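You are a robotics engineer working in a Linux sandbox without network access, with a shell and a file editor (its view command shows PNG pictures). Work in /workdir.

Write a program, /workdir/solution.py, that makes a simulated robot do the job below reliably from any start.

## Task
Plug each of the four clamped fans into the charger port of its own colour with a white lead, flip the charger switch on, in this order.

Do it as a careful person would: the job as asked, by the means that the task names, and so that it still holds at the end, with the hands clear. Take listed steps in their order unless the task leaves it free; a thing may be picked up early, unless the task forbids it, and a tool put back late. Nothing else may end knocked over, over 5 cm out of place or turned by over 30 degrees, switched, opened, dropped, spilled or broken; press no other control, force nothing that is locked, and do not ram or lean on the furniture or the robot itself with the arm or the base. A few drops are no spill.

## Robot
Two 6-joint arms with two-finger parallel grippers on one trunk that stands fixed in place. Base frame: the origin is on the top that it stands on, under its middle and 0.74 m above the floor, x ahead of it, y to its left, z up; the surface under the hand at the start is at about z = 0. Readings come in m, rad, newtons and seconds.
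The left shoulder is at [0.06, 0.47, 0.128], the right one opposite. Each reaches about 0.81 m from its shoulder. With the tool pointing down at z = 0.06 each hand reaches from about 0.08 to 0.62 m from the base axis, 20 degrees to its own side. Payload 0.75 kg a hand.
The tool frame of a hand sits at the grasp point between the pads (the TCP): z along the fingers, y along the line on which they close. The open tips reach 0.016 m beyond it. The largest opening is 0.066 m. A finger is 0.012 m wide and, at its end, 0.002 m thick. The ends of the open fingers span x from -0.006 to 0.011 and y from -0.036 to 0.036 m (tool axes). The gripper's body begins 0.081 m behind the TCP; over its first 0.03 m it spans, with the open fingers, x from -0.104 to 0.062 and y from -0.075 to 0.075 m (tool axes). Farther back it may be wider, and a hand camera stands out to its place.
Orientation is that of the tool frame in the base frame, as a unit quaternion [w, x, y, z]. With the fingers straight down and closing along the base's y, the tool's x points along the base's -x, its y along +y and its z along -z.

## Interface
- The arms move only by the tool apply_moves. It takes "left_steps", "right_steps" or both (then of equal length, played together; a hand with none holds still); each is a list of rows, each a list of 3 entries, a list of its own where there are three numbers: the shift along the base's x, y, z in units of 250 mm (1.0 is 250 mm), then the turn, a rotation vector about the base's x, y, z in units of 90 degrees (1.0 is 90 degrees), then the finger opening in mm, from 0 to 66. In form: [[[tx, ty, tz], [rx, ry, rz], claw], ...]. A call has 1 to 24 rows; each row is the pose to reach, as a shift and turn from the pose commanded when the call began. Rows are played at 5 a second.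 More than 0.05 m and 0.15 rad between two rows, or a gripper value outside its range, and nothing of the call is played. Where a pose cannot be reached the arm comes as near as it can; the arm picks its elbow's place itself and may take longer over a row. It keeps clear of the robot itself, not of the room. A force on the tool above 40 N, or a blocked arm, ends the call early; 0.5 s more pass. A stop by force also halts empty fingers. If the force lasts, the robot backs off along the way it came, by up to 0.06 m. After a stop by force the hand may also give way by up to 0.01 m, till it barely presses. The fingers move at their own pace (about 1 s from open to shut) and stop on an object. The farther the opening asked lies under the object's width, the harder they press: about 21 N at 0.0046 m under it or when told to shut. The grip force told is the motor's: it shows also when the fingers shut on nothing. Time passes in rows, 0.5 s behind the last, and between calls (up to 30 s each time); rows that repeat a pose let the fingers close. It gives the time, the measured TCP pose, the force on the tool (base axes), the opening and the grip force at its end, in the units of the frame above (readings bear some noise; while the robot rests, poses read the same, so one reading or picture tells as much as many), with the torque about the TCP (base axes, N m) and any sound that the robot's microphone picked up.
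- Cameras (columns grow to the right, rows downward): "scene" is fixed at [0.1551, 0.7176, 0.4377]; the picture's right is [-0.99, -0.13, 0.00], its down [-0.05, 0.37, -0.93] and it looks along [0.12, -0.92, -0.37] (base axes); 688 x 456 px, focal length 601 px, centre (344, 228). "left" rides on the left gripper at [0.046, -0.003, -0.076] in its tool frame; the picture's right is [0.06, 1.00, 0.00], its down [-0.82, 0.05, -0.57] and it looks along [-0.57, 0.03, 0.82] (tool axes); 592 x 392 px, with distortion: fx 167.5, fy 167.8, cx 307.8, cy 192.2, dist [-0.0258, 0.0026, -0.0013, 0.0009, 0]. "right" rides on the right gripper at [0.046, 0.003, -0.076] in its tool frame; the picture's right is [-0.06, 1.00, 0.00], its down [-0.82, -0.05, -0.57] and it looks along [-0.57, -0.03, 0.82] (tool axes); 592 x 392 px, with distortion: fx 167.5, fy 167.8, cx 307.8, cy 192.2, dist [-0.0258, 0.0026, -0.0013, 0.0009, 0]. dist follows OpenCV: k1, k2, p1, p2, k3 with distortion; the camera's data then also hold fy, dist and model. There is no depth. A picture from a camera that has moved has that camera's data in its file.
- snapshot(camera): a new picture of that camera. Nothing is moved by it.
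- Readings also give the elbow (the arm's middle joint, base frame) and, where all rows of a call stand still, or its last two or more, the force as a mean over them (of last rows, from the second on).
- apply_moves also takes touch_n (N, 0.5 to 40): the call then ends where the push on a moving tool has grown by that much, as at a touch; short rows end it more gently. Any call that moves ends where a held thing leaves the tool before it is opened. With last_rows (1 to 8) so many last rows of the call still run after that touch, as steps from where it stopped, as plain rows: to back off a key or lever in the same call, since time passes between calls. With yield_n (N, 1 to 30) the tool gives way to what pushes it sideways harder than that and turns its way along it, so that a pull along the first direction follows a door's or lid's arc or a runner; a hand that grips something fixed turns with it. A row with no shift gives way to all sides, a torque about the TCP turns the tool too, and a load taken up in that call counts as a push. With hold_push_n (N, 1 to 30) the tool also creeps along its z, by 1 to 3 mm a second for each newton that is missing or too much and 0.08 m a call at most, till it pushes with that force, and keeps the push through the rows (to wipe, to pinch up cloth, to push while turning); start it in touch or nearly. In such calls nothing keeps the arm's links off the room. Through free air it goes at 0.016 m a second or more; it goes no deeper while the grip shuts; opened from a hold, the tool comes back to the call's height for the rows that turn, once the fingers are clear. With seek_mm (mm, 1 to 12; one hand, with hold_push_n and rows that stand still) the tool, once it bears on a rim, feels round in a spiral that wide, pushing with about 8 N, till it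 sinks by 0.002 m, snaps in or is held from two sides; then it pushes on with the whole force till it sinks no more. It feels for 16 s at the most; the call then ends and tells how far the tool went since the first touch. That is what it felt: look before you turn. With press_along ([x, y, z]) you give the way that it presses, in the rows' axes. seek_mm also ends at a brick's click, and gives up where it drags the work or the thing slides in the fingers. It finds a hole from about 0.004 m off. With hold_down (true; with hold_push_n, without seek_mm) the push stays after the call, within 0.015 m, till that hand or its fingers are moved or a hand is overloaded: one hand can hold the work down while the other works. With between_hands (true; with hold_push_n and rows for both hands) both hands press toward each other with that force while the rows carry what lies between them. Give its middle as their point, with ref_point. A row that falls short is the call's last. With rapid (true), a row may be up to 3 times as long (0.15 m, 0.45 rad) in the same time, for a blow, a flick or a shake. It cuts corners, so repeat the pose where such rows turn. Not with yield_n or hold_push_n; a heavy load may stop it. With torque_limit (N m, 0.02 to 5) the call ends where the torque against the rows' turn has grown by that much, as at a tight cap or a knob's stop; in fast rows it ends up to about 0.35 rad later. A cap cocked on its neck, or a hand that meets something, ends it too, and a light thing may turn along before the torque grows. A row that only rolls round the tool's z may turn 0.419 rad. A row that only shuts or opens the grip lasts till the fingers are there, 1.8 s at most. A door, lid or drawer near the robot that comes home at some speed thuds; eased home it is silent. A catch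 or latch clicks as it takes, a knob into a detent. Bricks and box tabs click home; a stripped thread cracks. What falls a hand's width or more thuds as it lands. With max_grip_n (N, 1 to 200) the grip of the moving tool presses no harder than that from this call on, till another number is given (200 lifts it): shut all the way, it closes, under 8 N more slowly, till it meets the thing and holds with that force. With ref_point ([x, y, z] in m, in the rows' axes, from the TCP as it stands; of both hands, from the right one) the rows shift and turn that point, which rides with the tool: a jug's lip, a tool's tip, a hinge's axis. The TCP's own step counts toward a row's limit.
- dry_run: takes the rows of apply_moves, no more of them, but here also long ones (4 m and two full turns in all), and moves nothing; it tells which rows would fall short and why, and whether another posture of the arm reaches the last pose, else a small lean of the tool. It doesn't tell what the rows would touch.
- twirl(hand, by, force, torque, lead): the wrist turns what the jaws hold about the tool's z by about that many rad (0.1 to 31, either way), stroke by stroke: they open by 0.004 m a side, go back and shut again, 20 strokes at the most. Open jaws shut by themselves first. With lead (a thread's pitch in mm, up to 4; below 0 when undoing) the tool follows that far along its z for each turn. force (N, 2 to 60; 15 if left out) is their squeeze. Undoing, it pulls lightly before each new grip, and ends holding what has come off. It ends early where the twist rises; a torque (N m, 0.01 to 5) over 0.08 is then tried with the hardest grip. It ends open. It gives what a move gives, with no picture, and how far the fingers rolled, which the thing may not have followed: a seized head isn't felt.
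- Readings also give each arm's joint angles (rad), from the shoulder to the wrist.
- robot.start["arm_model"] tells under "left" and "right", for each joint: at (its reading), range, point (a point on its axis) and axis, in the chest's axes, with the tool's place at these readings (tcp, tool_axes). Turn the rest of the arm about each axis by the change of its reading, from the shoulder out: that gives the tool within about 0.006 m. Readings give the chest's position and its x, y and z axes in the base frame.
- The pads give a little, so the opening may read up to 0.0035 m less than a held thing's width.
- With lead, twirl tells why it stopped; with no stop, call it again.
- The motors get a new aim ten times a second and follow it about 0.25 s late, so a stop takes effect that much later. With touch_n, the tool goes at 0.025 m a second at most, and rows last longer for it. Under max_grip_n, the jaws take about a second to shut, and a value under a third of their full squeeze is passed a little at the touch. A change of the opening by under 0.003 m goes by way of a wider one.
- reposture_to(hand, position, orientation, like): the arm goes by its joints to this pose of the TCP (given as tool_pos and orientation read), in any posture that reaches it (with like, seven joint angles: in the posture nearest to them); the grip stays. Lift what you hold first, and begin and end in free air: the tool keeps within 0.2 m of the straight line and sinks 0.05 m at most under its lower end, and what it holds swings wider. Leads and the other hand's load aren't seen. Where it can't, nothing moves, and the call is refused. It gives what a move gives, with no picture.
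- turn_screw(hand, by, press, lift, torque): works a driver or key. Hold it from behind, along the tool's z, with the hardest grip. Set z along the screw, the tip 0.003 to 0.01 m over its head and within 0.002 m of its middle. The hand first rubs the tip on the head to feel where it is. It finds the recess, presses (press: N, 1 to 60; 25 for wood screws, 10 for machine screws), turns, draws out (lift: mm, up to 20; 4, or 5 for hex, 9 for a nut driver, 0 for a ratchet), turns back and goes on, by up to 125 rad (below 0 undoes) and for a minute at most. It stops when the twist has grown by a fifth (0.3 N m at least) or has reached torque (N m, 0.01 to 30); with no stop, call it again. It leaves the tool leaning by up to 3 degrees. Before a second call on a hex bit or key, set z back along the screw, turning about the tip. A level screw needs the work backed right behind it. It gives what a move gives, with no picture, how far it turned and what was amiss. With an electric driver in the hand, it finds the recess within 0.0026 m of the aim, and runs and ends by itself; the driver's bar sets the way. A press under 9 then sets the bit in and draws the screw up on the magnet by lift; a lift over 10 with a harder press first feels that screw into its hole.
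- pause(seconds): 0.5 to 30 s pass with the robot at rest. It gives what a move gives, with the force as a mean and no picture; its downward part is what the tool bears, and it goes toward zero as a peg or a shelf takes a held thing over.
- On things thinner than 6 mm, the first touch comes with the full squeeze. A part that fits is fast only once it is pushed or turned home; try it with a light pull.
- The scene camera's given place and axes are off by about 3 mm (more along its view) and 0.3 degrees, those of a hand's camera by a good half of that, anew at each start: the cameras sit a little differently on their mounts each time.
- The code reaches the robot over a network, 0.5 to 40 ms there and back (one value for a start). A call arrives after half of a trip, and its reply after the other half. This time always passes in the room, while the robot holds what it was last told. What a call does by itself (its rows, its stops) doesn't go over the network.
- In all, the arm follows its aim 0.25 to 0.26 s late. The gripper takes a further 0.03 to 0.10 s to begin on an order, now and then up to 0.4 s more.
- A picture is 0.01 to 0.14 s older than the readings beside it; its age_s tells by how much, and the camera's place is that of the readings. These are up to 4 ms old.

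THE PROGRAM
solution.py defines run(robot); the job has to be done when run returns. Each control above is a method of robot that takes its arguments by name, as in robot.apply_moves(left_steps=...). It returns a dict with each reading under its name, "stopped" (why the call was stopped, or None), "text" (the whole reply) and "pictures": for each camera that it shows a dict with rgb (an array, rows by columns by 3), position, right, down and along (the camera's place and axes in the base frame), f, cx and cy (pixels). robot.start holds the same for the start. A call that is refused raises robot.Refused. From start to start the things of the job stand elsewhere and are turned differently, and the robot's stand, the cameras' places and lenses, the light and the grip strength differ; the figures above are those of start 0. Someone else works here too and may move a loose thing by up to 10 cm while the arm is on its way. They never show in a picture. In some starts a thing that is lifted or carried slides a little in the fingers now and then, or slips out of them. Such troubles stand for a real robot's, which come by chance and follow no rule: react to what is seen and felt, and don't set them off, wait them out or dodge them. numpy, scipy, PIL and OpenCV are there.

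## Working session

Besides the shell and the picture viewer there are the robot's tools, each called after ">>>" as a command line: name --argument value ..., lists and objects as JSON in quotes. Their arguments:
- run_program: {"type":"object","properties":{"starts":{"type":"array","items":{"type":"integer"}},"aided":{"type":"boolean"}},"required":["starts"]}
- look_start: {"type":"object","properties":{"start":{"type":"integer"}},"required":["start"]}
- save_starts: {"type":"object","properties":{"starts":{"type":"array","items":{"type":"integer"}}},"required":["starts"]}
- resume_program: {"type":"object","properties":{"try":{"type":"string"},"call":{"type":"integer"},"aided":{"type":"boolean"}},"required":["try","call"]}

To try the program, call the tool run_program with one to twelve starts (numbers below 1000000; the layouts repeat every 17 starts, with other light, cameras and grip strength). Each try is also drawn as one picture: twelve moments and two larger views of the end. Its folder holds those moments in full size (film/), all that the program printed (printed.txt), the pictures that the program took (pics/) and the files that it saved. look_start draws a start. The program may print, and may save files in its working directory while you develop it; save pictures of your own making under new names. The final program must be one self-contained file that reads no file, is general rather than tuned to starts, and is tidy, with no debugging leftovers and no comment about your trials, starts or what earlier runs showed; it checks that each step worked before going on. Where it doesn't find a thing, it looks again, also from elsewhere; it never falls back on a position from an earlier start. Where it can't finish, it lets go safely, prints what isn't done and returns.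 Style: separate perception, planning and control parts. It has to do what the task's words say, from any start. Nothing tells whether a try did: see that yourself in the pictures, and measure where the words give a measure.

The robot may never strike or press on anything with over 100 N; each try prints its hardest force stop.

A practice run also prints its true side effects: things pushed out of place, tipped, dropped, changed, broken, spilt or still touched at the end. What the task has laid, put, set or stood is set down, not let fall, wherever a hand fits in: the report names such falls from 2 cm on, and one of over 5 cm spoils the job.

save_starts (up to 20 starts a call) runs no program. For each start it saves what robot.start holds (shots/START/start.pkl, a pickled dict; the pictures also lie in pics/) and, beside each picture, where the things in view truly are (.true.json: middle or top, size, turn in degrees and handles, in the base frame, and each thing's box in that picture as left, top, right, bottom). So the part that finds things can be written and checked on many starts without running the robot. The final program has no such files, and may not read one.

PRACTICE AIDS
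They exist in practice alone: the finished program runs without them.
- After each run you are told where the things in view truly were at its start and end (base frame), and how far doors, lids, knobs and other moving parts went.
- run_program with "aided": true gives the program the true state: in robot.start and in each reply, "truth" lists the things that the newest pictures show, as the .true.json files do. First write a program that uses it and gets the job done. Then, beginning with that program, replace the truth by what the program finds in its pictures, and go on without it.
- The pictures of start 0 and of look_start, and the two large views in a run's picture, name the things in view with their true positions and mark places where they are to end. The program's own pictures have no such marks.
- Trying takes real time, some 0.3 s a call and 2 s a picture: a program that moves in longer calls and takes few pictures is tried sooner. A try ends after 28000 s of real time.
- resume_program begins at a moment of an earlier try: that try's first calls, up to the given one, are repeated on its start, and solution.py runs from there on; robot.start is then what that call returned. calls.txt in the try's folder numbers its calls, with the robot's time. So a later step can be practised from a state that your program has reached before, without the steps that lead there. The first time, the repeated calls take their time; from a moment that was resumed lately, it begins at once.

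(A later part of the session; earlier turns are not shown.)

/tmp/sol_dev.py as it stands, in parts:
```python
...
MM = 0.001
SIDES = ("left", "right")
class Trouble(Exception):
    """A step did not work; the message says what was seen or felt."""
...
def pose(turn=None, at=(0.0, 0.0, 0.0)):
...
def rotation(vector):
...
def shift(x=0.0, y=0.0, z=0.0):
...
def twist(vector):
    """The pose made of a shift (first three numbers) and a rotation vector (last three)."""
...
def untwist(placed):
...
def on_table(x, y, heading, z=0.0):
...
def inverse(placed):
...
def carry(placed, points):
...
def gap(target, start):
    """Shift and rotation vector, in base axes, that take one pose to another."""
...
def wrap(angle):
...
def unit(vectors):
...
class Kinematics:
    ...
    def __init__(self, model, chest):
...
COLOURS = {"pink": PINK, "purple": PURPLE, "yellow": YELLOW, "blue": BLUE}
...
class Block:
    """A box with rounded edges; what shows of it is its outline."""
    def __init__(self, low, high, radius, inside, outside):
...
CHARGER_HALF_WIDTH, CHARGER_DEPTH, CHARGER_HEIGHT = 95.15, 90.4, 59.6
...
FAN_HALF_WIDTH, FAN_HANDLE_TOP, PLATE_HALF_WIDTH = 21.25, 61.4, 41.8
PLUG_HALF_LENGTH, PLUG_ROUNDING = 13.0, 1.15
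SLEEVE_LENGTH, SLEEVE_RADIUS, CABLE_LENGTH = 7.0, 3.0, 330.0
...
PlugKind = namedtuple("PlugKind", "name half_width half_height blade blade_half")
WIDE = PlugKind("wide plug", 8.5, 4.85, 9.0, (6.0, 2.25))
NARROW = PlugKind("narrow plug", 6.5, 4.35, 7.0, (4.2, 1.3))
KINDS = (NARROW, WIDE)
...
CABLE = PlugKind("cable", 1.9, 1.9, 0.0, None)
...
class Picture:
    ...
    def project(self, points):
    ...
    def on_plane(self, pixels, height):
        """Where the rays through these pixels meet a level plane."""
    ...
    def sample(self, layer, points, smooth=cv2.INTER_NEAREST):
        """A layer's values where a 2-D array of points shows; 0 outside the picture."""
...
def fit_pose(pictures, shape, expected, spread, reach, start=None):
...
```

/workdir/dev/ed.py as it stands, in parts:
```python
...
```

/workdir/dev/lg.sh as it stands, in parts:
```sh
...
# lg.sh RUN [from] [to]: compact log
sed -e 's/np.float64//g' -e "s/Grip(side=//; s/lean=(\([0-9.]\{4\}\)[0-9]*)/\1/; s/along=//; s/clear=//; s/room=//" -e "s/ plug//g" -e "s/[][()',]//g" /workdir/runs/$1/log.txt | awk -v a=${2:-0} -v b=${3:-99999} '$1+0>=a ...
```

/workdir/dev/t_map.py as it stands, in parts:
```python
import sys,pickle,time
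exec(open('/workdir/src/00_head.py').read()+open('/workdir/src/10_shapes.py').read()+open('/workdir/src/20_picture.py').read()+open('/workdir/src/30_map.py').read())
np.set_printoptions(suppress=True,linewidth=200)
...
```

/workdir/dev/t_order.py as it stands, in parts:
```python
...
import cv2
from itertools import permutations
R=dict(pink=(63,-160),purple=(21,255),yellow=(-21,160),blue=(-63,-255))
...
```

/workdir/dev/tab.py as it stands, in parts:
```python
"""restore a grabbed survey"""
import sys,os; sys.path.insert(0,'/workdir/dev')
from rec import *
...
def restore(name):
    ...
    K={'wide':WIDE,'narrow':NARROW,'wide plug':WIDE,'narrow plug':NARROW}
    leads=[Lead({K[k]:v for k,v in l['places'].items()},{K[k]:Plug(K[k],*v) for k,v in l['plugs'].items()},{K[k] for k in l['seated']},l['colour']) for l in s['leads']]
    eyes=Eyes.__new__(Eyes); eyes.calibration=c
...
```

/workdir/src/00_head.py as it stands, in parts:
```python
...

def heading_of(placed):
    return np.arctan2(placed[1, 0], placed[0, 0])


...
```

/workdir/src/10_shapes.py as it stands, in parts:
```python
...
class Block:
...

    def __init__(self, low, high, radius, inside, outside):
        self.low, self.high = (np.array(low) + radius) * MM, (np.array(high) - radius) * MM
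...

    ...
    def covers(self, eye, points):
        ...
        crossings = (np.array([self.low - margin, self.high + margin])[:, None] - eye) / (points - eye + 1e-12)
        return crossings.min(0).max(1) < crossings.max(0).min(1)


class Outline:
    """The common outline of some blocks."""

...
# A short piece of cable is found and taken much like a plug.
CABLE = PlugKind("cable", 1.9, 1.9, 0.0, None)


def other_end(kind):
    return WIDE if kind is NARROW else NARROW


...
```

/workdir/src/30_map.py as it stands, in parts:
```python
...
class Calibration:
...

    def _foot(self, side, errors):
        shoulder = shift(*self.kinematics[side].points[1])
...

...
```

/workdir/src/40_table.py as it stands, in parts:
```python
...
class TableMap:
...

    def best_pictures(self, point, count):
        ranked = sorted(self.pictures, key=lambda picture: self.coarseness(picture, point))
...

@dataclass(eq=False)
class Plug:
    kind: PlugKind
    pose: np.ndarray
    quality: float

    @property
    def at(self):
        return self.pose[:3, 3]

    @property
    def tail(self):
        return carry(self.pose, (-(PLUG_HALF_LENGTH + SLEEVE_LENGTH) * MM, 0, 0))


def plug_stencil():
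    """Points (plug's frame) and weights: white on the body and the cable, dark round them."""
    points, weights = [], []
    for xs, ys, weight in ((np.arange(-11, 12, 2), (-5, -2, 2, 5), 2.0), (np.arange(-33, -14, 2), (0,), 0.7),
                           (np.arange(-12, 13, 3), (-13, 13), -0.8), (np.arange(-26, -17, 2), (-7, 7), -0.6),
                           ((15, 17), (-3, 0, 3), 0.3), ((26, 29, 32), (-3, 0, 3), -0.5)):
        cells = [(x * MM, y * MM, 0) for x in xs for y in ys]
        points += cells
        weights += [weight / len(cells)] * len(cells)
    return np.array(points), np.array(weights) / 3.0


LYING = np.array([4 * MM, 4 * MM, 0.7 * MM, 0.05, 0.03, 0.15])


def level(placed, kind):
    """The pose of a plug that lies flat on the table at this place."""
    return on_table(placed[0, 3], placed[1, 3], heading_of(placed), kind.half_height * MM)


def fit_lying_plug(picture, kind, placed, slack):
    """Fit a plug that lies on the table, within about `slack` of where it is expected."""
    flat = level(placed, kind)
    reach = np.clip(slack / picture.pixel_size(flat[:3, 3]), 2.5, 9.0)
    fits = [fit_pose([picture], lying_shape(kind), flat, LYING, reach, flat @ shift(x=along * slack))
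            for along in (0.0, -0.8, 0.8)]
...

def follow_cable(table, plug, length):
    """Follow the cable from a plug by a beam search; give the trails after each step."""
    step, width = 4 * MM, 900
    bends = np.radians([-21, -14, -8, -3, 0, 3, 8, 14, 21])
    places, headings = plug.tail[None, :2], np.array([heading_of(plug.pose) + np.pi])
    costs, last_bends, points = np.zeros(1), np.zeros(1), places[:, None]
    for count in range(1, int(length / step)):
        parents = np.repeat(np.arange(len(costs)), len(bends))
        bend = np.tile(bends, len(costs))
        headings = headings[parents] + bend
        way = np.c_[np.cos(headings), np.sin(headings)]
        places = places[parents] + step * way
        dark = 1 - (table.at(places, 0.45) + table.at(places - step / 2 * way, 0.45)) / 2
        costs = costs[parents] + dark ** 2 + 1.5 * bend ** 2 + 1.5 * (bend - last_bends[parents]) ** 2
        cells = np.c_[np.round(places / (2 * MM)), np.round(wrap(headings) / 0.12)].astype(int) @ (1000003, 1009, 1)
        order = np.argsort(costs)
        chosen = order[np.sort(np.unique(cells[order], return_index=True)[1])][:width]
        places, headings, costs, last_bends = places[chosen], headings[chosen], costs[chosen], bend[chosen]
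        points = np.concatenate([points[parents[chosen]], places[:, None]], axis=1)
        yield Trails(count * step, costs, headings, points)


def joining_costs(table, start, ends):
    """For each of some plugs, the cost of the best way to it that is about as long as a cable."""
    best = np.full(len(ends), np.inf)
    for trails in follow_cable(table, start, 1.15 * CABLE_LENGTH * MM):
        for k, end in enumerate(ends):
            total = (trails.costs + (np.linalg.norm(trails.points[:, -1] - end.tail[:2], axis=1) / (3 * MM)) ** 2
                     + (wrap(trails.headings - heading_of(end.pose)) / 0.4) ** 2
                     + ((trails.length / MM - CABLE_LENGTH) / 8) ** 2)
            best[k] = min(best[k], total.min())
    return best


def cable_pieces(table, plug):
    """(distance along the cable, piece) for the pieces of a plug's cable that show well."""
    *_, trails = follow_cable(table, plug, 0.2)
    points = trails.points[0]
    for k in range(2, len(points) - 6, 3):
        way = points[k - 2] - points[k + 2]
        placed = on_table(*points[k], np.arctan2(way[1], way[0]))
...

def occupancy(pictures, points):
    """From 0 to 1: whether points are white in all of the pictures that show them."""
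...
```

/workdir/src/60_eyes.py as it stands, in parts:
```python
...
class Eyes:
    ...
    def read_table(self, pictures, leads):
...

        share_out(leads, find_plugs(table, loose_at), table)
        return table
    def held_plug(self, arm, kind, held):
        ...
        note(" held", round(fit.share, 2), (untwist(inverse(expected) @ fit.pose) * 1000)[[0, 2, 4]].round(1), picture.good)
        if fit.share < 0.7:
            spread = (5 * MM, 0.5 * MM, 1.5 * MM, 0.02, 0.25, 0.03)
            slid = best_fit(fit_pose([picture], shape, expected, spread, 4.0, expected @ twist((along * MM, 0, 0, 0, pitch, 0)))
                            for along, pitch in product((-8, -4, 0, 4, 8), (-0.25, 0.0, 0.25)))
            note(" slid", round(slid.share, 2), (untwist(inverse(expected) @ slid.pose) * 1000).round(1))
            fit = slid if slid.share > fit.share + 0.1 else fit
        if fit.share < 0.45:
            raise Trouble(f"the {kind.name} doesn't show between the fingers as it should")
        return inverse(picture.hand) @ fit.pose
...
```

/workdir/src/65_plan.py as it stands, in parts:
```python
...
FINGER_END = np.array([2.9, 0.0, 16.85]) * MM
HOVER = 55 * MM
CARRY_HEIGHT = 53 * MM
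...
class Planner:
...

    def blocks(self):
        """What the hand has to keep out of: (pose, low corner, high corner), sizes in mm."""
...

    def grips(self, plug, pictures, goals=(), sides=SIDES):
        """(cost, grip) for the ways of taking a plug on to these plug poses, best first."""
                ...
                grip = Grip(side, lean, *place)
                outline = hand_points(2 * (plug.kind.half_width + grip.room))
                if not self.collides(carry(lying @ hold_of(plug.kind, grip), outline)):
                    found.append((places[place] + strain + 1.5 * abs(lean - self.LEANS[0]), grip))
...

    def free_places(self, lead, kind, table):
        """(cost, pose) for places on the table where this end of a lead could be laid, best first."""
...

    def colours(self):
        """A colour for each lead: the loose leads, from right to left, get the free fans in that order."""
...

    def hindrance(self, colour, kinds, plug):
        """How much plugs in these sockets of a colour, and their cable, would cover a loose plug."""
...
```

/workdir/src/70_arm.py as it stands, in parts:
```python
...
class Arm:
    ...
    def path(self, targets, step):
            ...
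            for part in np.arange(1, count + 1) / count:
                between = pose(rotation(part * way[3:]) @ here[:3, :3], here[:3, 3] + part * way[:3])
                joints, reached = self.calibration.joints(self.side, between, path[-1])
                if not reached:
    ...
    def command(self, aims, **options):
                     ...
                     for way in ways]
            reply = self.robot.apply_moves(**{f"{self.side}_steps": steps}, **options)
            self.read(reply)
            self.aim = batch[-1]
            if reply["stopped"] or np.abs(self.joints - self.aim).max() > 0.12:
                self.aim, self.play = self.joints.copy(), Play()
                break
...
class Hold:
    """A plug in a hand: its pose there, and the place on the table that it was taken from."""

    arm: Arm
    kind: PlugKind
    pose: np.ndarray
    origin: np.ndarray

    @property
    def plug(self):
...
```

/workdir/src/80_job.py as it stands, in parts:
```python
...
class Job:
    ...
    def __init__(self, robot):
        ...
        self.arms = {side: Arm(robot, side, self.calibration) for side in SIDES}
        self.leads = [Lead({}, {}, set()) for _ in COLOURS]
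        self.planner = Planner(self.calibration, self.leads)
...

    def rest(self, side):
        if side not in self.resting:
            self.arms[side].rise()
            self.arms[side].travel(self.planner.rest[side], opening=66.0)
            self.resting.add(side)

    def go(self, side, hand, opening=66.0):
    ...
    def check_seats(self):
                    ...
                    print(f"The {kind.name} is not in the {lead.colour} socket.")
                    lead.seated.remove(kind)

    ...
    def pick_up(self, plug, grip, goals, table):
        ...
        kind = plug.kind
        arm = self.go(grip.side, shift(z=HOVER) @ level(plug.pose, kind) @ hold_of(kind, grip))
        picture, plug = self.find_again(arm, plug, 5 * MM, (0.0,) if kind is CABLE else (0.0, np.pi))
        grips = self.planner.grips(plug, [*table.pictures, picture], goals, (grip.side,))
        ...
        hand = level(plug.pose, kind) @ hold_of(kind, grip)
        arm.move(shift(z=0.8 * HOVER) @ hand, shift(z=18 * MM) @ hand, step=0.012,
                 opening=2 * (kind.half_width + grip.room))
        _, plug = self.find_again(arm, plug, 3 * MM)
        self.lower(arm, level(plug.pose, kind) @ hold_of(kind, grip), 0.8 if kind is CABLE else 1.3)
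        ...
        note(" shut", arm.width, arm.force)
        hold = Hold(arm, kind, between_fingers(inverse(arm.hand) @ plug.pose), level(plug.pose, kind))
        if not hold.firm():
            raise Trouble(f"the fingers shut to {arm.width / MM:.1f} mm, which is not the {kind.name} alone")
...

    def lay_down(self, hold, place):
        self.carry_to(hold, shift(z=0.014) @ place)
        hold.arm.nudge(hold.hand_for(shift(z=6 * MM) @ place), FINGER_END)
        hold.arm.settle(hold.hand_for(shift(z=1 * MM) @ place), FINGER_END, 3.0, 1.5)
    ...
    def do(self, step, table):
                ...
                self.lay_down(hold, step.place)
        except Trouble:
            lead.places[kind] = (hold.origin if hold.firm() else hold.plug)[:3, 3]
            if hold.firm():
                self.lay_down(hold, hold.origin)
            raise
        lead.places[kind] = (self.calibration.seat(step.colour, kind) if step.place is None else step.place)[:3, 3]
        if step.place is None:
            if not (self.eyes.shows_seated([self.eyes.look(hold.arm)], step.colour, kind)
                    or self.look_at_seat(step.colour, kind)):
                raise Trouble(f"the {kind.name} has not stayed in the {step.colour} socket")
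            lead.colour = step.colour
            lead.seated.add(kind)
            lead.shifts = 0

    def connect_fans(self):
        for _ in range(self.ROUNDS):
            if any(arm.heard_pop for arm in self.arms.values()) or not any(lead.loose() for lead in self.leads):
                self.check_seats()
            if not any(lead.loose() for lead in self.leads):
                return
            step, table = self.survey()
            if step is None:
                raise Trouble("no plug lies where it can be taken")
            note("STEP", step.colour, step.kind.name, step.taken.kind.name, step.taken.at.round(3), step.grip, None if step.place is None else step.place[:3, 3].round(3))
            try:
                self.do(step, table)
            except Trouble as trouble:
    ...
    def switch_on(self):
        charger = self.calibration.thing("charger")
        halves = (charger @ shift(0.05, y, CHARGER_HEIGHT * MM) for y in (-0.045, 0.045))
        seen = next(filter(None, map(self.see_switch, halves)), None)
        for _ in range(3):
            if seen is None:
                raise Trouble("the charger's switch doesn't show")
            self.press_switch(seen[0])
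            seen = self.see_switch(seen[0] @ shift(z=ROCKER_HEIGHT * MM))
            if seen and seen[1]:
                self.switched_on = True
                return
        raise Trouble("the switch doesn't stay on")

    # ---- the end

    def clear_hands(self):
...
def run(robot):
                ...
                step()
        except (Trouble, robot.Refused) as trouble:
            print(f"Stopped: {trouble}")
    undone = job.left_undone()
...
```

View /workdir/view/a.png

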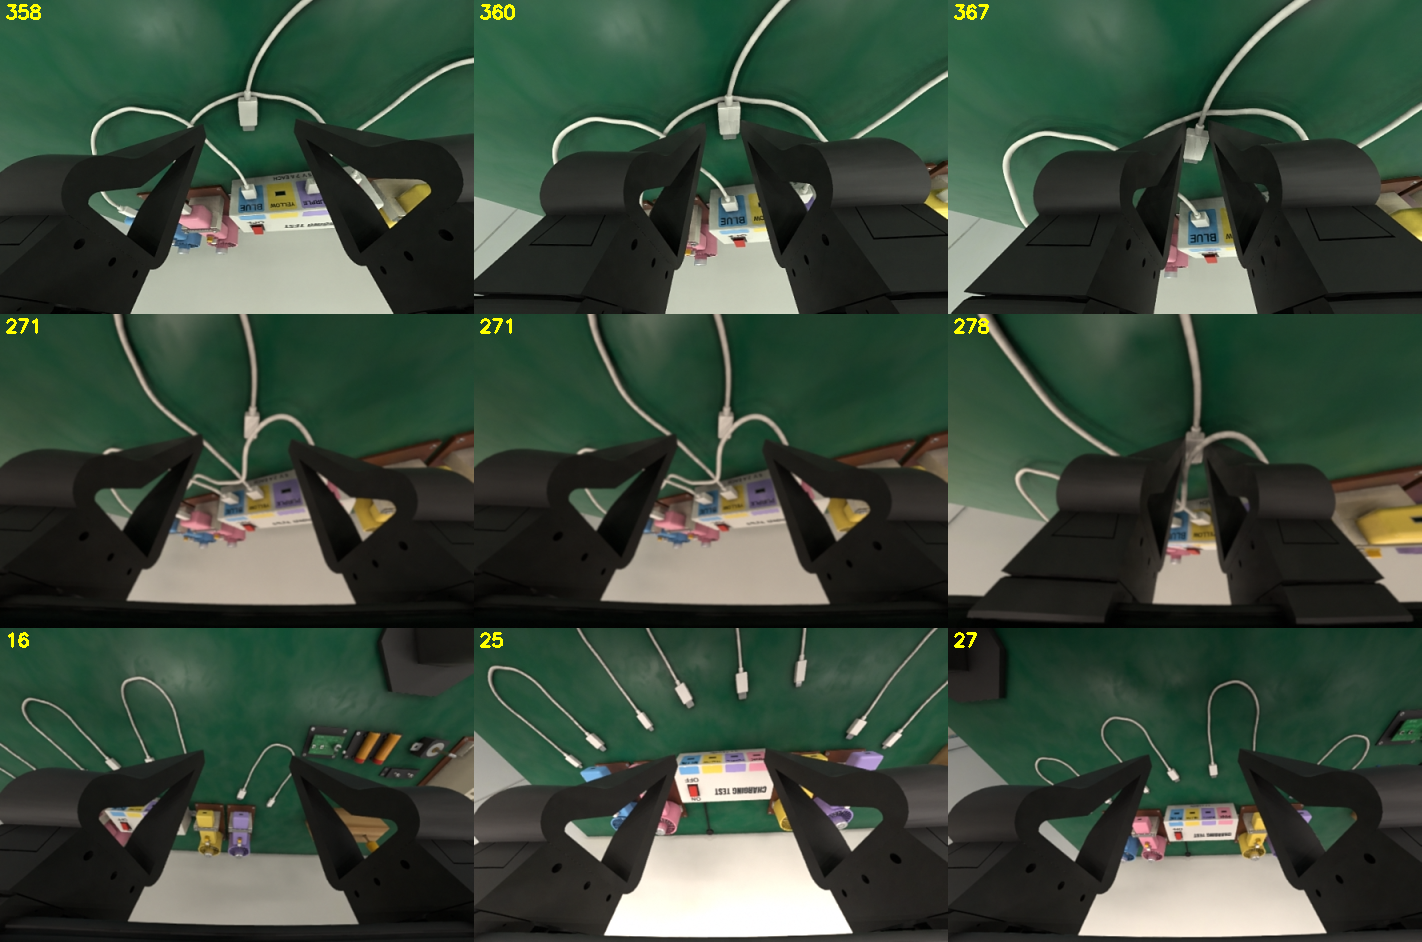

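```bash
cd /workdir; cat > /tmp/e1.py <<'E'
import sys; sys.path.insert(0,'/workdir/dev')
from ed import edit
edit('30_map',
('''    def _foot(self, side, errors):''','''    def loop(self, colour):
        """Points (x, y) along the half ellipse that a lead forms between the sockets of a colour."""
        ends = np.array([Plug(kind, self.seat(colour, kind)).tail[:2] for kind in KINDS])
        half = (ends[0] - ends[1]) / 2
        depth = np.sqrt(max(2 * (CABLE_LENGTH * MM / np.pi) ** 2 - half @ half, 1e-4))
        angles = np.linspace(0, np.pi, 40)[:, None]
        return ends.mean(0) + np.cos(angles) * half - np.sin(angles) * depth * self.thing(colour)[:2, 0]

    def solids(self):
        """(pose, block) for the room that the charger and the fans take up."""
        return [(self.thing("charger"), CHARGER_SOLID), *product(map(self.thing, COLOURS), FAN_SOLIDS)]

    def _foot(self, side, errors):'''))
edit('10_shapes',
('''    def __init__(self, low, high, radius, inside, outside):''','''    def __init__(self, low, high, radius=0.0, inside=0, outside=0):'''),
('''        return crossings.min(0).max(1) < crossings.max(0).min(1)
''','''        return crossings.min(0).max(1) < crossings.max(0).min(1)

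    def holds(self, points, margin):
        return ((points > self.low - margin) & (points < self.high + margin)).all(-1)
'''),
('''def other_end(kind):
    return WIDE if kind is NARROW else NARROW
''','''CHARGER_SOLID = Block((0, -CHARGER_HALF_WIDTH, -9), (100, CHARGER_HALF_WIDTH, 67))
FAN_SOLIDS = (Block((0, -FAN_HALF_WIDTH, -9), (45, FAN_HALF_WIDTH, FAN_HANDLE_TOP)),
              Block((12, -PLATE_HALF_WIDTH, -9), (45, PLATE_HALF_WIDTH, 6)),
              Block((40, -PLATE_HALF_WIDTH, -9), (200, PLATE_HALF_WIDTH, 85)))


@dataclass(eq=False)
class Plug:
    kind: PlugKind
    pose: np.ndarray
    quality: float = 1.0

    @property
    def at(self):
        return self.pose[:3, 3]

    @property
    def tail(self):
        return carry(self.pose, (-(PLUG_HALF_LENGTH + SLEEVE_LENGTH) * MM, 0, 0))


def other_end(kind):
    return WIDE if kind is NARROW else NARROW
'''),
('''CABLE = PlugKind("cable", 1.9, 1.9, 0.0, None)


''','''CABLE = PlugKind("cable", 1.9, 1.9, 0.0, None)

'''))
edit('40_table',
(('@dataclass(eq=False)\nclass Plug:','def plug_stencil'),''),
('''    def best_pictures(self, point, count):''','''    def in_the_air(self, points):
        """The paleness at points in space, over all of the pictures that show them."""
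        shown = np.array([unhidden(picture, points) for picture in self.pictures])
        pale = np.array([picture.sample(picture.pale, points[None], cv2.INTER_LINEAR)[0] for picture in self.pictures])
        return 1 - np.sqrt(((shown * (1 - pale) ** 2).sum(0) + 0.15) / (shown.sum(0) + 0.5))

    def best_pictures(self, point, count):'''),
(('def follow_cable(','def occupancy('),'''def follow_cable(table, plug, length):
    """Follow the cable from a plug by a beam search; give the trails after each step.

    From a plug on the table the cable is taken to lie, from one in a socket to hang.
    """
    hanging = plug.at[2] > 0.02
    step, width = (5 * MM, 600) if hanging else (4 * MM, 900)
    turns, climbs = (-21, -14, -8, -3, 0, 3, 8, 14, 21), (-8, -3, 0, 3, 8) if hanging else (0,)
    bends = np.radians(list(product(turns, climbs)))
    places, angles = plug.tail[None], np.array([[heading_of(plug.pose) + np.pi, 0.0]])
    costs, last_bends, points = np.zeros(1), np.zeros((1, 2)), places[:, None]
    for count in range(1, int(length / step)):
        parents = np.repeat(np.arange(len(costs)), len(bends))
        bend = np.tile(bends, (len(costs), 1))
        angles = angles[parents] + bend
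        heading, climb = angles.T
        way = np.c_[np.cos(heading) * np.cos(climb), np.sin(heading) * np.cos(climb), np.sin(climb)]
        places = places[parents] + step * way
        if hanging:
            highest = plug.at[2] + 0.01 - 0.1 * count * step
            astray = (places[:, 2] - np.clip(places[:, 2], 1 * MM, highest)) / (5 * MM)
            misfit = (1 - table.in_the_air(places)) ** 2 + astray ** 2
        else:
            misfit = (1 - (table.at(places, 0.45) + table.at(places - step / 2 * way, 0.45)) / 2) ** 2
        costs = costs[parents] + misfit + 1.5 * (bend ** 2 + (bend - last_bends[parents]) ** 2).sum(1)
        cells = np.c_[places / (2 * MM), wrap(angles) / 0.12].round().astype(int) @ 1000 ** np.arange(5)
        order = np.argsort(costs)
        chosen = order[np.sort(np.unique(cells[order], return_index=True)[1])][:width]
        places, angles, costs, last_bends = places[chosen], angles[chosen], costs[chosen], bend[chosen]
        points = np.concatenate([points[parents[chosen]], places[:, None]], axis=1)
        yield Trails(count * step, costs, angles[:, 0], points)


def joining_costs(table, start, ends):
    """For each of some plugs, the cost of the best way to it that is about as long as a cable."""
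    best = np.full(len(ends), np.inf)
    for trails in follow_cable(table, start, 1.15 * CABLE_LENGTH * MM) if ends else ():
        for k, end in enumerate(ends):
            total = (trails.costs + (np.linalg.norm((trails.points[:, -1] - end.tail)[:, :2], axis=1) / (3 * MM)) ** 2
                     + (wrap(trails.headings - heading_of(end.pose)) / 0.4) ** 2
                     + ((trails.length / MM - CABLE_LENGTH) / 8) ** 2)
            best[k] = min(best[k], total.min())
    return best


def cable_from(table, lead, kind):
    """Points along a lead's cable from this end on; if its plug wasn't found, as traced from the other."""
    if kind in lead.plugs:
        *_, trails = follow_cable(table, lead.plugs[kind], 0.2)
        return trails.points[0]
    *_, trails = follow_cable(table, {**lead.plugs, **lead.seated}[other_end(kind)], CABLE_LENGTH * MM)
    return trails.points[0, :len(trails.points[0]) // 3:-1]


def cable_pieces(table, points):
    """(distance along a cable, piece) for its pieces that lie on the table and show well."""
    step = np.linalg.norm(points[1] - points[0])
    for k in range(2, len(points) - 6, 3):
        way = points[k - 2] - points[k + 2]
        placed = on_table(*points[k, :2], np.arctan2(way[1], way[0]))
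        for picture in table.best_pictures(placed[:3, 3], 1) if points[k, 2] < 9 * MM else ():
            fit = fit_lying_plug(picture, CABLE, placed, 2.5 * MM)
            if fit.share > 0.6:
                yield k * step, Plug(CABLE, level(fit.pose, CABLE), fit.share)


'''),
(('@dataclass(eq=False)\nclass Lead:',None),'''@dataclass(eq=False)
class Lead:
    """What is known of a lead, by the kind of each end: where it was last seen, the loose plugs
    as the newest look showed them, and the plugs that are in the sockets of its colour."""

    places: dict
    plugs: dict
    seated: dict
    colour: str = None
    failures: int = 0
    shifts: int = 0

    def loose(self):
        return [kind for kind in KINDS if kind not in self.seated]


def share_out(leads, plugs, table):
    """Tell which plug belongs to which lead, by the cables and by where the plugs were before."""
    found = {kind: [plug for plug in plugs if plug.kind is kind][:len(leads) + 1] for kind in KINDS}
    starts = [plug for lead in leads if lead.loose() for plug in lead.seated.values()]
    starts += found[NARROW] if any(not lead.seated for lead in leads) else []
    joined = {}
    for start in starts:
        ends = found[other_end(start.kind)]
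        joined.update({frozenset((start, end)): cost for end, cost in zip(ends, joining_costs(table, start, ends))})
    note(" joins", [[round(joined.get(frozenset((start, end)), -1)) for end in found[other_end(start.kind)]] for start in starts])

    @cache
    def doubt(lead, *given):
        ends = {**dict(zip(KINDS, given)), **lead.seated}
        cost = min(joined.get(frozenset(ends.values()), np.inf), 25.0 if lead.seated else 40.0)
        for kind in lead.loose():
            if ends[kind] is None:
                cost += 12.0
            elif kind in lead.places:
                moved = np.linalg.norm(ends[kind].at - lead.places[kind])
                cost += 6.0 * min(moved / 0.02, 1.0) + 20.0 * moved
                cost += 100.0 * any(np.linalg.norm(ends[kind].at - other.at) > (CABLE_LENGTH + 35) * MM
                                    for other in lead.seated.values())
        return cost

    def ways(kind):
        takers = [lead for lead in leads if kind in lead.loose()]
        padded = found[kind] + [None] * max(len(takers) - len(found[kind]), 1)
        return [dict(zip(takers, chosen)) for chosen in dict.fromkeys(permutations(padded, len(takers)))]

    best = min(product(*map(ways, KINDS)),
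               key=lambda choice: sum(doubt(lead, choice[0].get(lead), choice[1].get(lead)) for lead in leads))
    for lead in leads:
        lead.plugs = {kind: given[lead] for kind, given in zip(KINDS, best) if given.get(lead)}
        lead.places.update({kind: plug.at for kind, plug in lead.plugs.items()})
'''))
edit('00_head',('from itertools import','from functools import cache\nfrom itertools import'))
edit('60_eyes',
(('        charger = self.calibration.thing("charger")\n        table','        share_out('),'''        charger = self.calibration.thing("charger")
        table = TableMap(pictures, charger[:2, 3] - (0.38, 0.52), charger[:2, 3] + (0.12, 0.48))
        seated = [plug for lead in leads for plug in lead.seated.values()]

        def loose_at(place):
            """Whether what shows at a place is neither the charger, nor a fan, nor a plug in them."""
            for picture in table.best_pictures(place, 1):
                sights = ((carry(inverse(placed), [picture.pose[:3, 3], place]), solid)
                          for placed, solid in self.calibration.solids())
                lifted = ((picture.on_plane(picture.project(place), plug.at[2])[0], plug) for plug in seated)
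                return not (any(solid.covers(sight[0], sight[1:])[0] for sight, solid in sights)
                            or any(np.linalg.norm(point - plug.at) < 9 * MM for point, plug in lifted))
            return False

'''),
(('        if fit.share < 0.7:\n','        if fit.share < 0.45'),'''        if fit.share < 0.7:
            spread = (5 * MM, 0.5 * MM, 1.5 * MM, 0.02, 0.25, 0.03)
            starts = (twist((along * MM, 0, 0, 0, pitch, 0)) for along, pitch in product((-8, -4, 0, 4, 8), (-0.25, 0, 0.25)))
            slid = [fit_pose([picture], shape, expected, spread, 4.0, expected @ start) for start in starts]
            fit = max([fit, *slid], key=lambda option: option.share - 0.05 * (option is not fit)
                      - np.abs(untwist(inverse(expected) @ option.pose)) @ (20, 0, 20, 0, 0.5, 0))
            note(" slid", round(fit.share, 2), (untwist(inverse(expected) @ fit.pose) * 1000).round(1))
'''))
E
python /tmp/e1.py
cat > /tmp/e2.py <<'E'
import sys; sys.path.insert(0,'/workdir/dev')
from ed import edit
edit('65_plan',
('HOVER = 55 * MM','HOVER = 58 * MM'),
(('    def blocks(self):','    def grips('),'''    def collides(self, hand, opening, margin=2 * MM):
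        """Whether a hand would touch the charger, a fan or a plug in them."""
        points = carry(hand, hand_points(opening))
        seated = [(plug.pose, Block((-22, -kind.half_width, -60), (13, kind.half_width, 5)))
                  for lead in self.leads for kind, plug in lead.seated.items()]
        return any(solid.holds(carry(inverse(placed), points), margin).any()
                   for placed, solid in self.calibration.solids() + seated)

    def clear_above(self, hand, opening):
        """This hand pose, raised till the hand is well clear of the charger and the fans."""
        raised = (shift(z=height) @ hand for height in np.arange(0.0, 0.1, 0.008))
        return next((hand for hand in raised if not self.collides(hand, opening, 9 * MM)), shift(z=0.1) @ hand)

    def free_way(self, start, goal):
        """Poses through which an empty hand goes to a goal without touching the charger or a fan."""
        high = [shift(z=max(0.12 - end[2, 3], 0.0)) @ end for end in (start, goal)]
        for stops in ([goal], [high[1], goal]):
            passed = (part_way(start, stops[0], part) for part in np.linspace(0.05, 0.95, 19))
            if not any(self.collides(hand, 66.0, 7 * MM) for hand in passed):
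                return stops
        return [*high, goal]

    def is_overhung(self, place):
        """Whether the cable of a plug in a socket may hang over a place."""
        for lead in self.leads:
            if not lead.loose():
                if np.linalg.norm(self.calibration.loop(lead.colour) - place[:2], axis=1).min() < 0.04:
                    return True
            elif lead.seated:
                x, y, _ = carry(inverse(*(plug.pose for plug in lead.seated.values())), place)
                if np.hypot(x, y) < 0.18 and abs(y) < 0.035 + 1.2 * max(-x - 0.035, 0.0):
                    return True
        return False

    def clutter(self, plug, grip, pictures):
        """From 0 to 1: how surely the fingers would come down on, or round, another cable or plug."""
        xs = grip.along + np.arange(-6, 6.1, 3)
        ys = plug.kind.half_width + np.arange(2.2, grip.room + 3, 1.5)
        columns = [(np.r_[-ys, ys], (2.0, 6.0) if grip.clear < 4 else (7.0,))]
        if self.is_overhung(plug.at):
            columns += [(np.r_[-ys, ys], np.arange(10, 52, 3)), (np.linspace(-ys[0], ys[0], 7), np.arange(25, 52, 3))]
        lying = on_table(*plug.at[:2], heading_of(plug.pose))
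        taken = (occupancy(pictures, carry(lying, np.stack(np.meshgrid(xs, *column, indexing="ij"), -1) * MM))
                 for column in columns)
        return max(float(np.sort(column.max(2).ravel())[-3:].mean()) for column in taken)

'''),
('''                outline = hand_points(2 * (plug.kind.half_width + grip.room))
                if not self.collides(carry(lying @ hold_of(plug.kind, grip), outline)):''','''                if not self.collides(lying @ hold_of(plug.kind, grip), 2 * (plug.kind.half_width + grip.room)):'''),
(('    def free_places(','    def colours('),'''    def cover(self, colour, placed):
        """From 0 to 1: how surely a plug that lies here would be under or inside the loop of a colour."""
        loop = self.calibration.loop(colour)
        ahead = 0.1 * self.calibration.thing(colour)[:2, 0]
        outline = np.vstack([loop[0] + ahead, loop, loop[-1] + ahead]).astype(np.float32)
        depth = max(cv2.pointPolygonTest(outline, carry(placed, (x, 0, 0))[:2].tolist(), True) + margin
                    for x, margin in ((0.0, 0.024), (0.02, 0.01)))
        return float(np.clip(0.5 + depth / 0.016, 0, 1))

    def exposure(self, placed, loops):
        """The cost of leaving a plug here while the loops of these colours are still to be made."""
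        ahead = placed @ shift(x=0.012)
        return (8.0 * max((self.cover(colour, ahead) for colour in loops), default=0.0)
                + 1.0 * self.is_overhung(placed[:3, 3]))

    def free_places(self, lead, kind, table, loops=()):
        """(cost, pose) for places on the table where this end of a lead could be laid, best first."""
        charger, found = self.calibration.thing("charger"), []
        patch = np.array([(x, y, 0) for x in range(-24, 25, 3) for y in range(-20, 21, 3)]) * MM
        other = lead.places.get(other_end(kind), lead.places[kind])
        for x, y, heading in product(np.arange(-0.24, -0.06, 0.02), np.arange(-0.34, 0.31, 0.02), np.radians([-30, 0, 30])):
            placed = charger @ on_table(x, y, heading, kind.half_height * MM)
            if 0.05 < np.linalg.norm(carry(placed, (-0.06, 0, 0)) - other) < (CABLE_LENGTH - 90) * MM:
                found.append((30 * table.at(carry(placed, patch), 0.3).mean() + self.exposure(placed, loops)
                              + 6 * np.linalg.norm(placed[:3, 3] - lead.places[kind]) + 0.3 * abs(heading), placed))
        return sorted(found, key=cost_of)

    def socket_holds(self, colour, kind):
        """(side, hold) for the ways of holding a plug with which an arm can put it into its socket."""
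        holds = ((side, hold_of(kind, Grip(side, lean, -3, 1.3, 4.5))) for side, lean in product(SIDES, self.LEANS[:4]))
        return [(side, hold) for side, hold in holds
                if np.isfinite(self.strain(side, *(goal @ hold for goal in self.way_in(colour, kind))))]

    def remoteness(self, placed, holds):
        """From 0 to 1: how hard it is to reach a plug that lies here with any of these holds."""
        return min([1.0] + [self.strain(side, shift(0.01, -0.015 * OUTWARD[side], HOVER) @ placed @ hold)
                            for side, hold in holds])

    def hand_over(self, lead, kind, colour, table, loops, least):
        """(cost, step) for laying a plug out of the loops, where the arm that serves its socket can take it.

        Only steps that cost less than `least` are sought.
        """
        step, grips = None, self.grips(lead.plugs[kind], table.pictures) if kind in lead.plugs else []
        if not grips:
            return least, step
        holds = self.socket_holds(colour, kind)
        for cost, place in self.free_places(lead, kind, table, loops):
            cost += grips[0][0]
            if cost > least:
                break
            cost += 4 * self.litter(place, table.pictures)
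            if cost < least:
                cost += 6 * self.remoteness(place, holds)
            for more, grip in grips:
                more -= grips[0][0]
                if cost + more < least:
                    more += self.strain(grip.side, *(goal @ hold_of(kind, grip) for goal in self.way_down(place)))
                if cost + more < least:
                    least, step = cost + more, Step(lead, kind, colour, lead.plugs[kind], grip, place)
        return least, step

    def put_back(self, lead, kind, table, side, held):
        """A free place on which a hand can lay the plug that it holds, or None."""
        return next((place for _, place in self.free_places(lead, kind, table)[:200]
                     if np.isfinite(self.strain(side, *(goal @ inverse(held) for goal in self.way_down(place))))), None)

    def pulls(self, lead, kind, table, loops):
        """(cost, piece of cable, place) for ways of dragging a plug on to free table, best first."""
        charger, cable, found = self.calibration.thing("charger"), cable_from(table, lead, kind), []
        for distance, piece in cable_pieces(table, cable):
            for aside, far in product((0.0, -0.5, 0.5, -1.0, 1.0), (0.04, 0.06, 0.08, 0.11)):
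                place = shift(*carry(on_table(0, 0, heading_of(piece.pose) + aside), (-far, 0, 0))) @ piece.pose
                taut = any(np.linalg.norm(place[:3, 3] - plug.at) > (CABLE_LENGTH - 40) * MM - distance
                           for plug in lead.seated.values())
                toward = (cable[0] - place[:3, 3])[:2]
                if taut or np.linalg.norm(toward) < distance + 0.025:
                    continue
                length = distance + (PLUG_HALF_LENGTH + SLEEVE_LENGTH) * MM
                landed = on_table(*place[:2, 3] + length * unit(toward), np.arctan2(toward[1], toward[0]))
                local = inverse(charger) @ landed
                if -0.25 < local[0, 3] < -0.04:
                    passed = max(self.litter(part_way(place, piece.pose, part), table.pictures) for part in (0.0, 0.5))
                    found.append((6 * self.litter(landed, table.pictures) + self.exposure(landed, loops) + 1.5 * passed
                                  + 8 * (distance + far) + 0.6 * abs(aside) + heading_of(local) ** 2, piece, place))
        return sorted(found, key=cost_of)

    def drag_free(self, lead, kind, colour, table, loops, least):
        """(cost, step) for dragging a plug by its cable from where it can't be taken or can't stay."""
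        step = None
        for cost, piece, place in self.pulls(lead, kind, table, loops)[:40]:
            if cost > least:
                break
            turn = on_table(0, 0, np.pi * (piece.pose[0, 0] < 0))
            piece, place = Plug(CABLE, piece.pose @ turn, piece.quality), place @ turn
            for more, grip in self.grips(piece, table.pictures, self.way_down(place))[:1]:
                if cost + more < least:
                    least, step = cost + more, Step(lead, kind, colour, piece, grip, place)
        return least, step

'''),
(('    def hindrance(',None),'''    def orders(self, colours):
        """(cost, order) for the best order of the open leads that begins with each of them.

        A loop that is made over a loose plug fences it in, so that plug has to be moved first.
        """
        leads = [lead for lead in colours if lead.loose()]
        covers = {(first, plug): self.cover(colours[first], plug.pose)
                  for first, lead in permutations(leads, 2) for plug in lead.plugs.values()}
        best = {}
        for order in permutations(leads):
            first = order[0]
            cost = 1.5 * first.failures - 8.0 * len(first.seated) + 3.0 * (len(first.plugs) < len(first.loose()))
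            cost += sum(3.0 * max((covers[earlier, plug] for earlier in order[:k]), default=0.0)
                        for k, lead in enumerate(order) for plug in lead.plugs.values())
            best[first] = min(best.get(first, (np.inf,)), (cost, order), key=cost_of)
        return sorted(best.values(), key=cost_of)

    def clearing_step(self, order, colours, table):
        """A step that moves a plug out of the way of the first lead's loop, or None."""
        for k, lead in enumerate(order[1:], 1):
            for kind, plug in lead.plugs.items():
                if lead.shifts < 4 and self.cover(colours[order[0]], plug.pose) > 0.5:
                    loops = [colours[earlier] for earlier in order[:k]]
                    least, step = self.hand_over(lead, kind, colours[lead], table, loops, 8.0)
                    if least > 3.0:
                        step = self.drag_free(lead, kind, colours[lead], table, loops, least - 0.5)[1] or step
                    note(" clear", colours[lead], kind.name, round(least, 1), step and step.taken.kind.name)
                    if step:
                        return step
        return None

    def plug_step(self, lead, kind, colour, table):
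        """(cost, step) for taking a plug straight to its socket."""
        grips = self.grips(lead.plugs[kind], table.pictures, self.way_in(colour, kind)) if kind in lead.plugs else []
        return (grips[0][0], Step(lead, kind, colour, lead.plugs[kind], grips[0][1], None)) if grips else (np.inf, None)

    def best_step(self, lead, kind, colour, table):
        """(cost, step) for the best way of getting on with a loose plug."""
        least, best = self.plug_step(lead, kind, colour, table)
        for plan, detour in ((self.hand_over, 1.5), (self.drag_free, 2.0)):
            detour += 1.5 * lead.shifts + 2.5 * (best is not None and best.place is not None)
            if least > detour + 1.0:
                cost, step = plan(lead, kind, colour, table, (), min(least - detour, 25.0))
                least, best = (cost + detour, step) if step else (least, best)
        note(" option", colour, kind.name, round(least, 1), best and (best.taken.kind.name, best.place is not None))
        return least, best

    def drawback(self, lead, kind, colour):
        """The cost of doing this end of a lead before its other one."""
        other = other_end(kind)
        if other in lead.seated:
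            return 0.0
        if other not in lead.plugs:
            return 12.0
        x, y, _ = carry(inverse(self.calibration.socket(colour, kind)), lead.plugs[other].at)
        shaded = np.clip((0.04 - abs(y)) / 0.015, 0, 1) * np.interp(x, (-0.16, -0.06, -0.045), (0, 1.5, 4))
        remote = self.remoteness(level(lead.plugs[other].pose, other), self.socket_holds(colour, other))
        return shaded + 6.0 * remote ** 2 + 0.7 * (kind is WIDE)

    def next_step(self, table):
        """The best step of all, or None."""
        colours, least, best = self.colours(), np.inf, None
        for cost, order in self.orders(colours):
            lead, colour = order[0], colours[order[0]]
            kinds = [kind for kind in lead.loose() if lead.plugs or lead.seated]
            for drawback, kind in sorted(((self.drawback(lead, kind, colour), kind) for kind in kinds), key=cost_of):
                if cost + 0.4 * drawback < least:
                    more, step = self.best_step(lead, kind, colour, table)
                    if cost + 0.4 * (drawback + more) < least:
                        least, best = cost + 0.4 * (drawback + more), (step, order)
        if best is None:
            return None
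        note(" order", [colours[lead] for lead in best[1]], round(least, 1))
        return self.clearing_step(best[1], colours, table) or best[0]

    def is_easy(self, step, table):
        return step.taken.kind is not CABLE and self.clutter(step.taken, step.grip, table.pictures) < 0.45
'''))
edit('00_head',('def heading_of(','''def part_way(start, target, part):
    """The pose that lies so far along the straight way from one pose to another."""
    way = part * gap(target, start)
    return pose(rotation(way[3:]) @ start[:3, :3], start[:3, 3] + way[:3])


def heading_of('''))
edit('70_arm',
('''                between = pose(rotation(part * way[3:]) @ here[:3, :3], here[:3, 3] + part * way[:3])
''','''                between = part_way(here, target, part)
'''),
('''            reply = self.robot.apply_moves(**{f"{self.side}_steps": steps}, **options)
''','''            try:
                reply = self.robot.apply_moves(**{f"{self.side}_steps": steps}, **options)
            except self.robot.Refused as refusal:
                raise Trouble(f"a move of the {self.side} arm was refused: {refusal}") from refusal
'''),
('''    """A plug in a hand: its pose there, and the place on the table that it was taken from."""
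''','''    """A plug in a hand: its pose there now and when it was taken, and where it was taken from."""
'''),
('''    pose: np.ndarray
    origin: np.ndarray
''','''    pose: np.ndarray
    first_pose: np.ndarray
    origin: np.ndarray
'''))
edit('80_job',
('Lead({}, {}, set())','Lead({}, {}, {})'),
('''        self.arms[side].rise()
        self.arms[side].travel(hand, opening=opening)
        return self.arms[side]
''','''        return self.travel(self.arms[side], hand, opening)
'''),
('''    def rest(self, side):
        if side not in self.resting:
            self.arms[side].rise()
            self.arms[side].travel(self.planner.rest[side], opening=66.0)
''','''    def travel(self, arm, hand, opening):
        arm.rise()
        for stop in self.planner.free_way(arm.hand, hand):
            arm.travel(stop, opening=opening)
        return arm

    def rest(self, side):
        if side not in self.resting:
            self.travel(self.arms[side], self.planner.rest[side], 66.0)
'''),
('lead.seated.remove(kind)','del lead.seated[kind]'),
('''        arm = self.go(grip.side, shift(z=HOVER) @ level(plug.pose, kind) @ hold_of(kind, grip))
''','''        hover = shift(z=HOVER) @ level(plug.pose, kind) @ hold_of(kind, grip)
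        arm = self.go(grip.side, self.planner.clear_above(hover, 66.0))
'''),
('''        arm.move(shift(z=0.8 * HOVER) @ hand, shift(z=18 * MM) @ hand, step=0.012,
                 opening=2 * (kind.half_width + grip.room))
''','''        arm.set_fingers(2 * (kind.half_width + grip.room))
        arm.move(shift(z=0.9 * HOVER) @ hand, shift(z=18 * MM) @ hand, step=0.012)
'''),
('''        hold = Hold(arm, kind, between_fingers(inverse(arm.hand) @ plug.pose), level(plug.pose, kind))
''','''        held = between_fingers(inverse(arm.hand) @ plug.pose)
        hold = Hold(arm, kind, held, held, level(plug.pose, kind))
'''),
('''    def lay_down(self, hold, place):
''','''    def lay_down(self, hold, place):
        hold.pose = hold.first_pose
'''),
(('        except Trouble:\n            lead.places','    def connect_fans'),'''        except Trouble:
            lead.places[kind] = hold.plug[:3, 3]
            if hold.firm() and hold.kind is not CABLE:
                self.put_back(lead, hold, table)
            raise
        if step.place is None:
            self.confirm(step, hold.arm)
        else:
            lead.places[kind] = step.place[:3, 3]

    def put_back(self, lead, hold, table):
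        place = self.planner.put_back(lead, hold.kind, table, hold.arm.side, hold.first_pose)
        place = hold.origin if place is None else place
        lead.places[hold.kind] = place[:3, 3]
        self.lay_down(hold, place)

    def confirm(self, step, arm):
        """Count a plug as seated if it shows so once the hand has let it go."""
        lead, kind, colour = step.lead, step.kind, step.colour
        plug = Plug(kind, self.calibration.seat(colour, kind))
        lead.places[kind] = plug.at
        if not (self.eyes.shows_seated([self.eyes.look(arm)], colour, kind) or self.look_at_seat(colour, kind)):
            raise Trouble(f"the {kind.name} has not stayed in the {colour} socket")
        lead.colour, lead.seated[kind], lead.shifts = colour, plug, 0

'''),
('''        except (Trouble, robot.Refused) as trouble:
            print(f"Stopped: {trouble}")''','''        except (Trouble, robot.Refused) as trouble:
            print(f"Stopped: {trouble}")'''))
E
python /tmp/e2.py; sed -i "s/{K\[k\] for k in l\['seated'\]}/{K[k]:Plug(K[k],c.seat(l['colour'],K[k])) for k in l['seated']}/" dev/tab.py
export OMP_NUM_THREADS=1 OPENBLAS_NUM_THREADS=1; S=0.9 python dev/t_tab.py 015_start11_027 015_start6_027 015_start6_080 015_start6_845 2>&1 | sed 's/np.float64//g' | cut -c1-200
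```

```text
 joins [[9394, 27910, 4068, 2], [5445, 1, 11210, 28546], [762, 10351, 1, 2220], [1, 3868, 803, 9637]]
 option yellow narrow plug 0.0 ('narrow plug', False)
 order ['yellow', 'pink', 'blue', 'purple'] 0.0
015_start11_027 7.3 1.1 ('yellow', 'narrow plug', 'narrow plug', ('left', (0.20943951023931956), -3, 1.3, 4.5), False)
 joins [[8279, 1, 5697, 21420], [2099, 21591, 3791, 3], [1, 4788, 4, 1543], [10, 4485, 1, 2370]]
 option yellow narrow plug 5.0 ('cable', True)
 order ['yellow', 'pink', 'blue', 'purple'] 5.0
 clear pink wide plug 3.8 wide plug
015_start6_027 5.0 6.5 ('pink', 'wide plug', 'wide plug', ('right', (0.20943951023931956), -7, 1.3, 4.5), True)
 joins [[7259, 180, 4, 1827], [1, 8343, 5947, 21552], [4767, 2, 5, 1066], [21604, 2096, 3623, 3]]
 option pink wide plug 3.9 ('wide plug', False)
 order ['pink', 'blue', 'yellow', 'purple'] -0.4
 clear yellow narrow plug 7.0 cable
015_start6_080 7.8 6.6 ('yellow', 'narrow plug', 'cable', ('right', (0.20943951023931956), -3, 0.4, 4.5), True)
 joins [[6]]
 option blue narrow plug 5.2 ('cable', True)
 order ['blue'] -5.9
015_start6_845 3.3 2.5 ('blue', 'narrow plug', 'cable', ('right', (0.20943951023931956), -3, 0.4, 4.5), True)
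```

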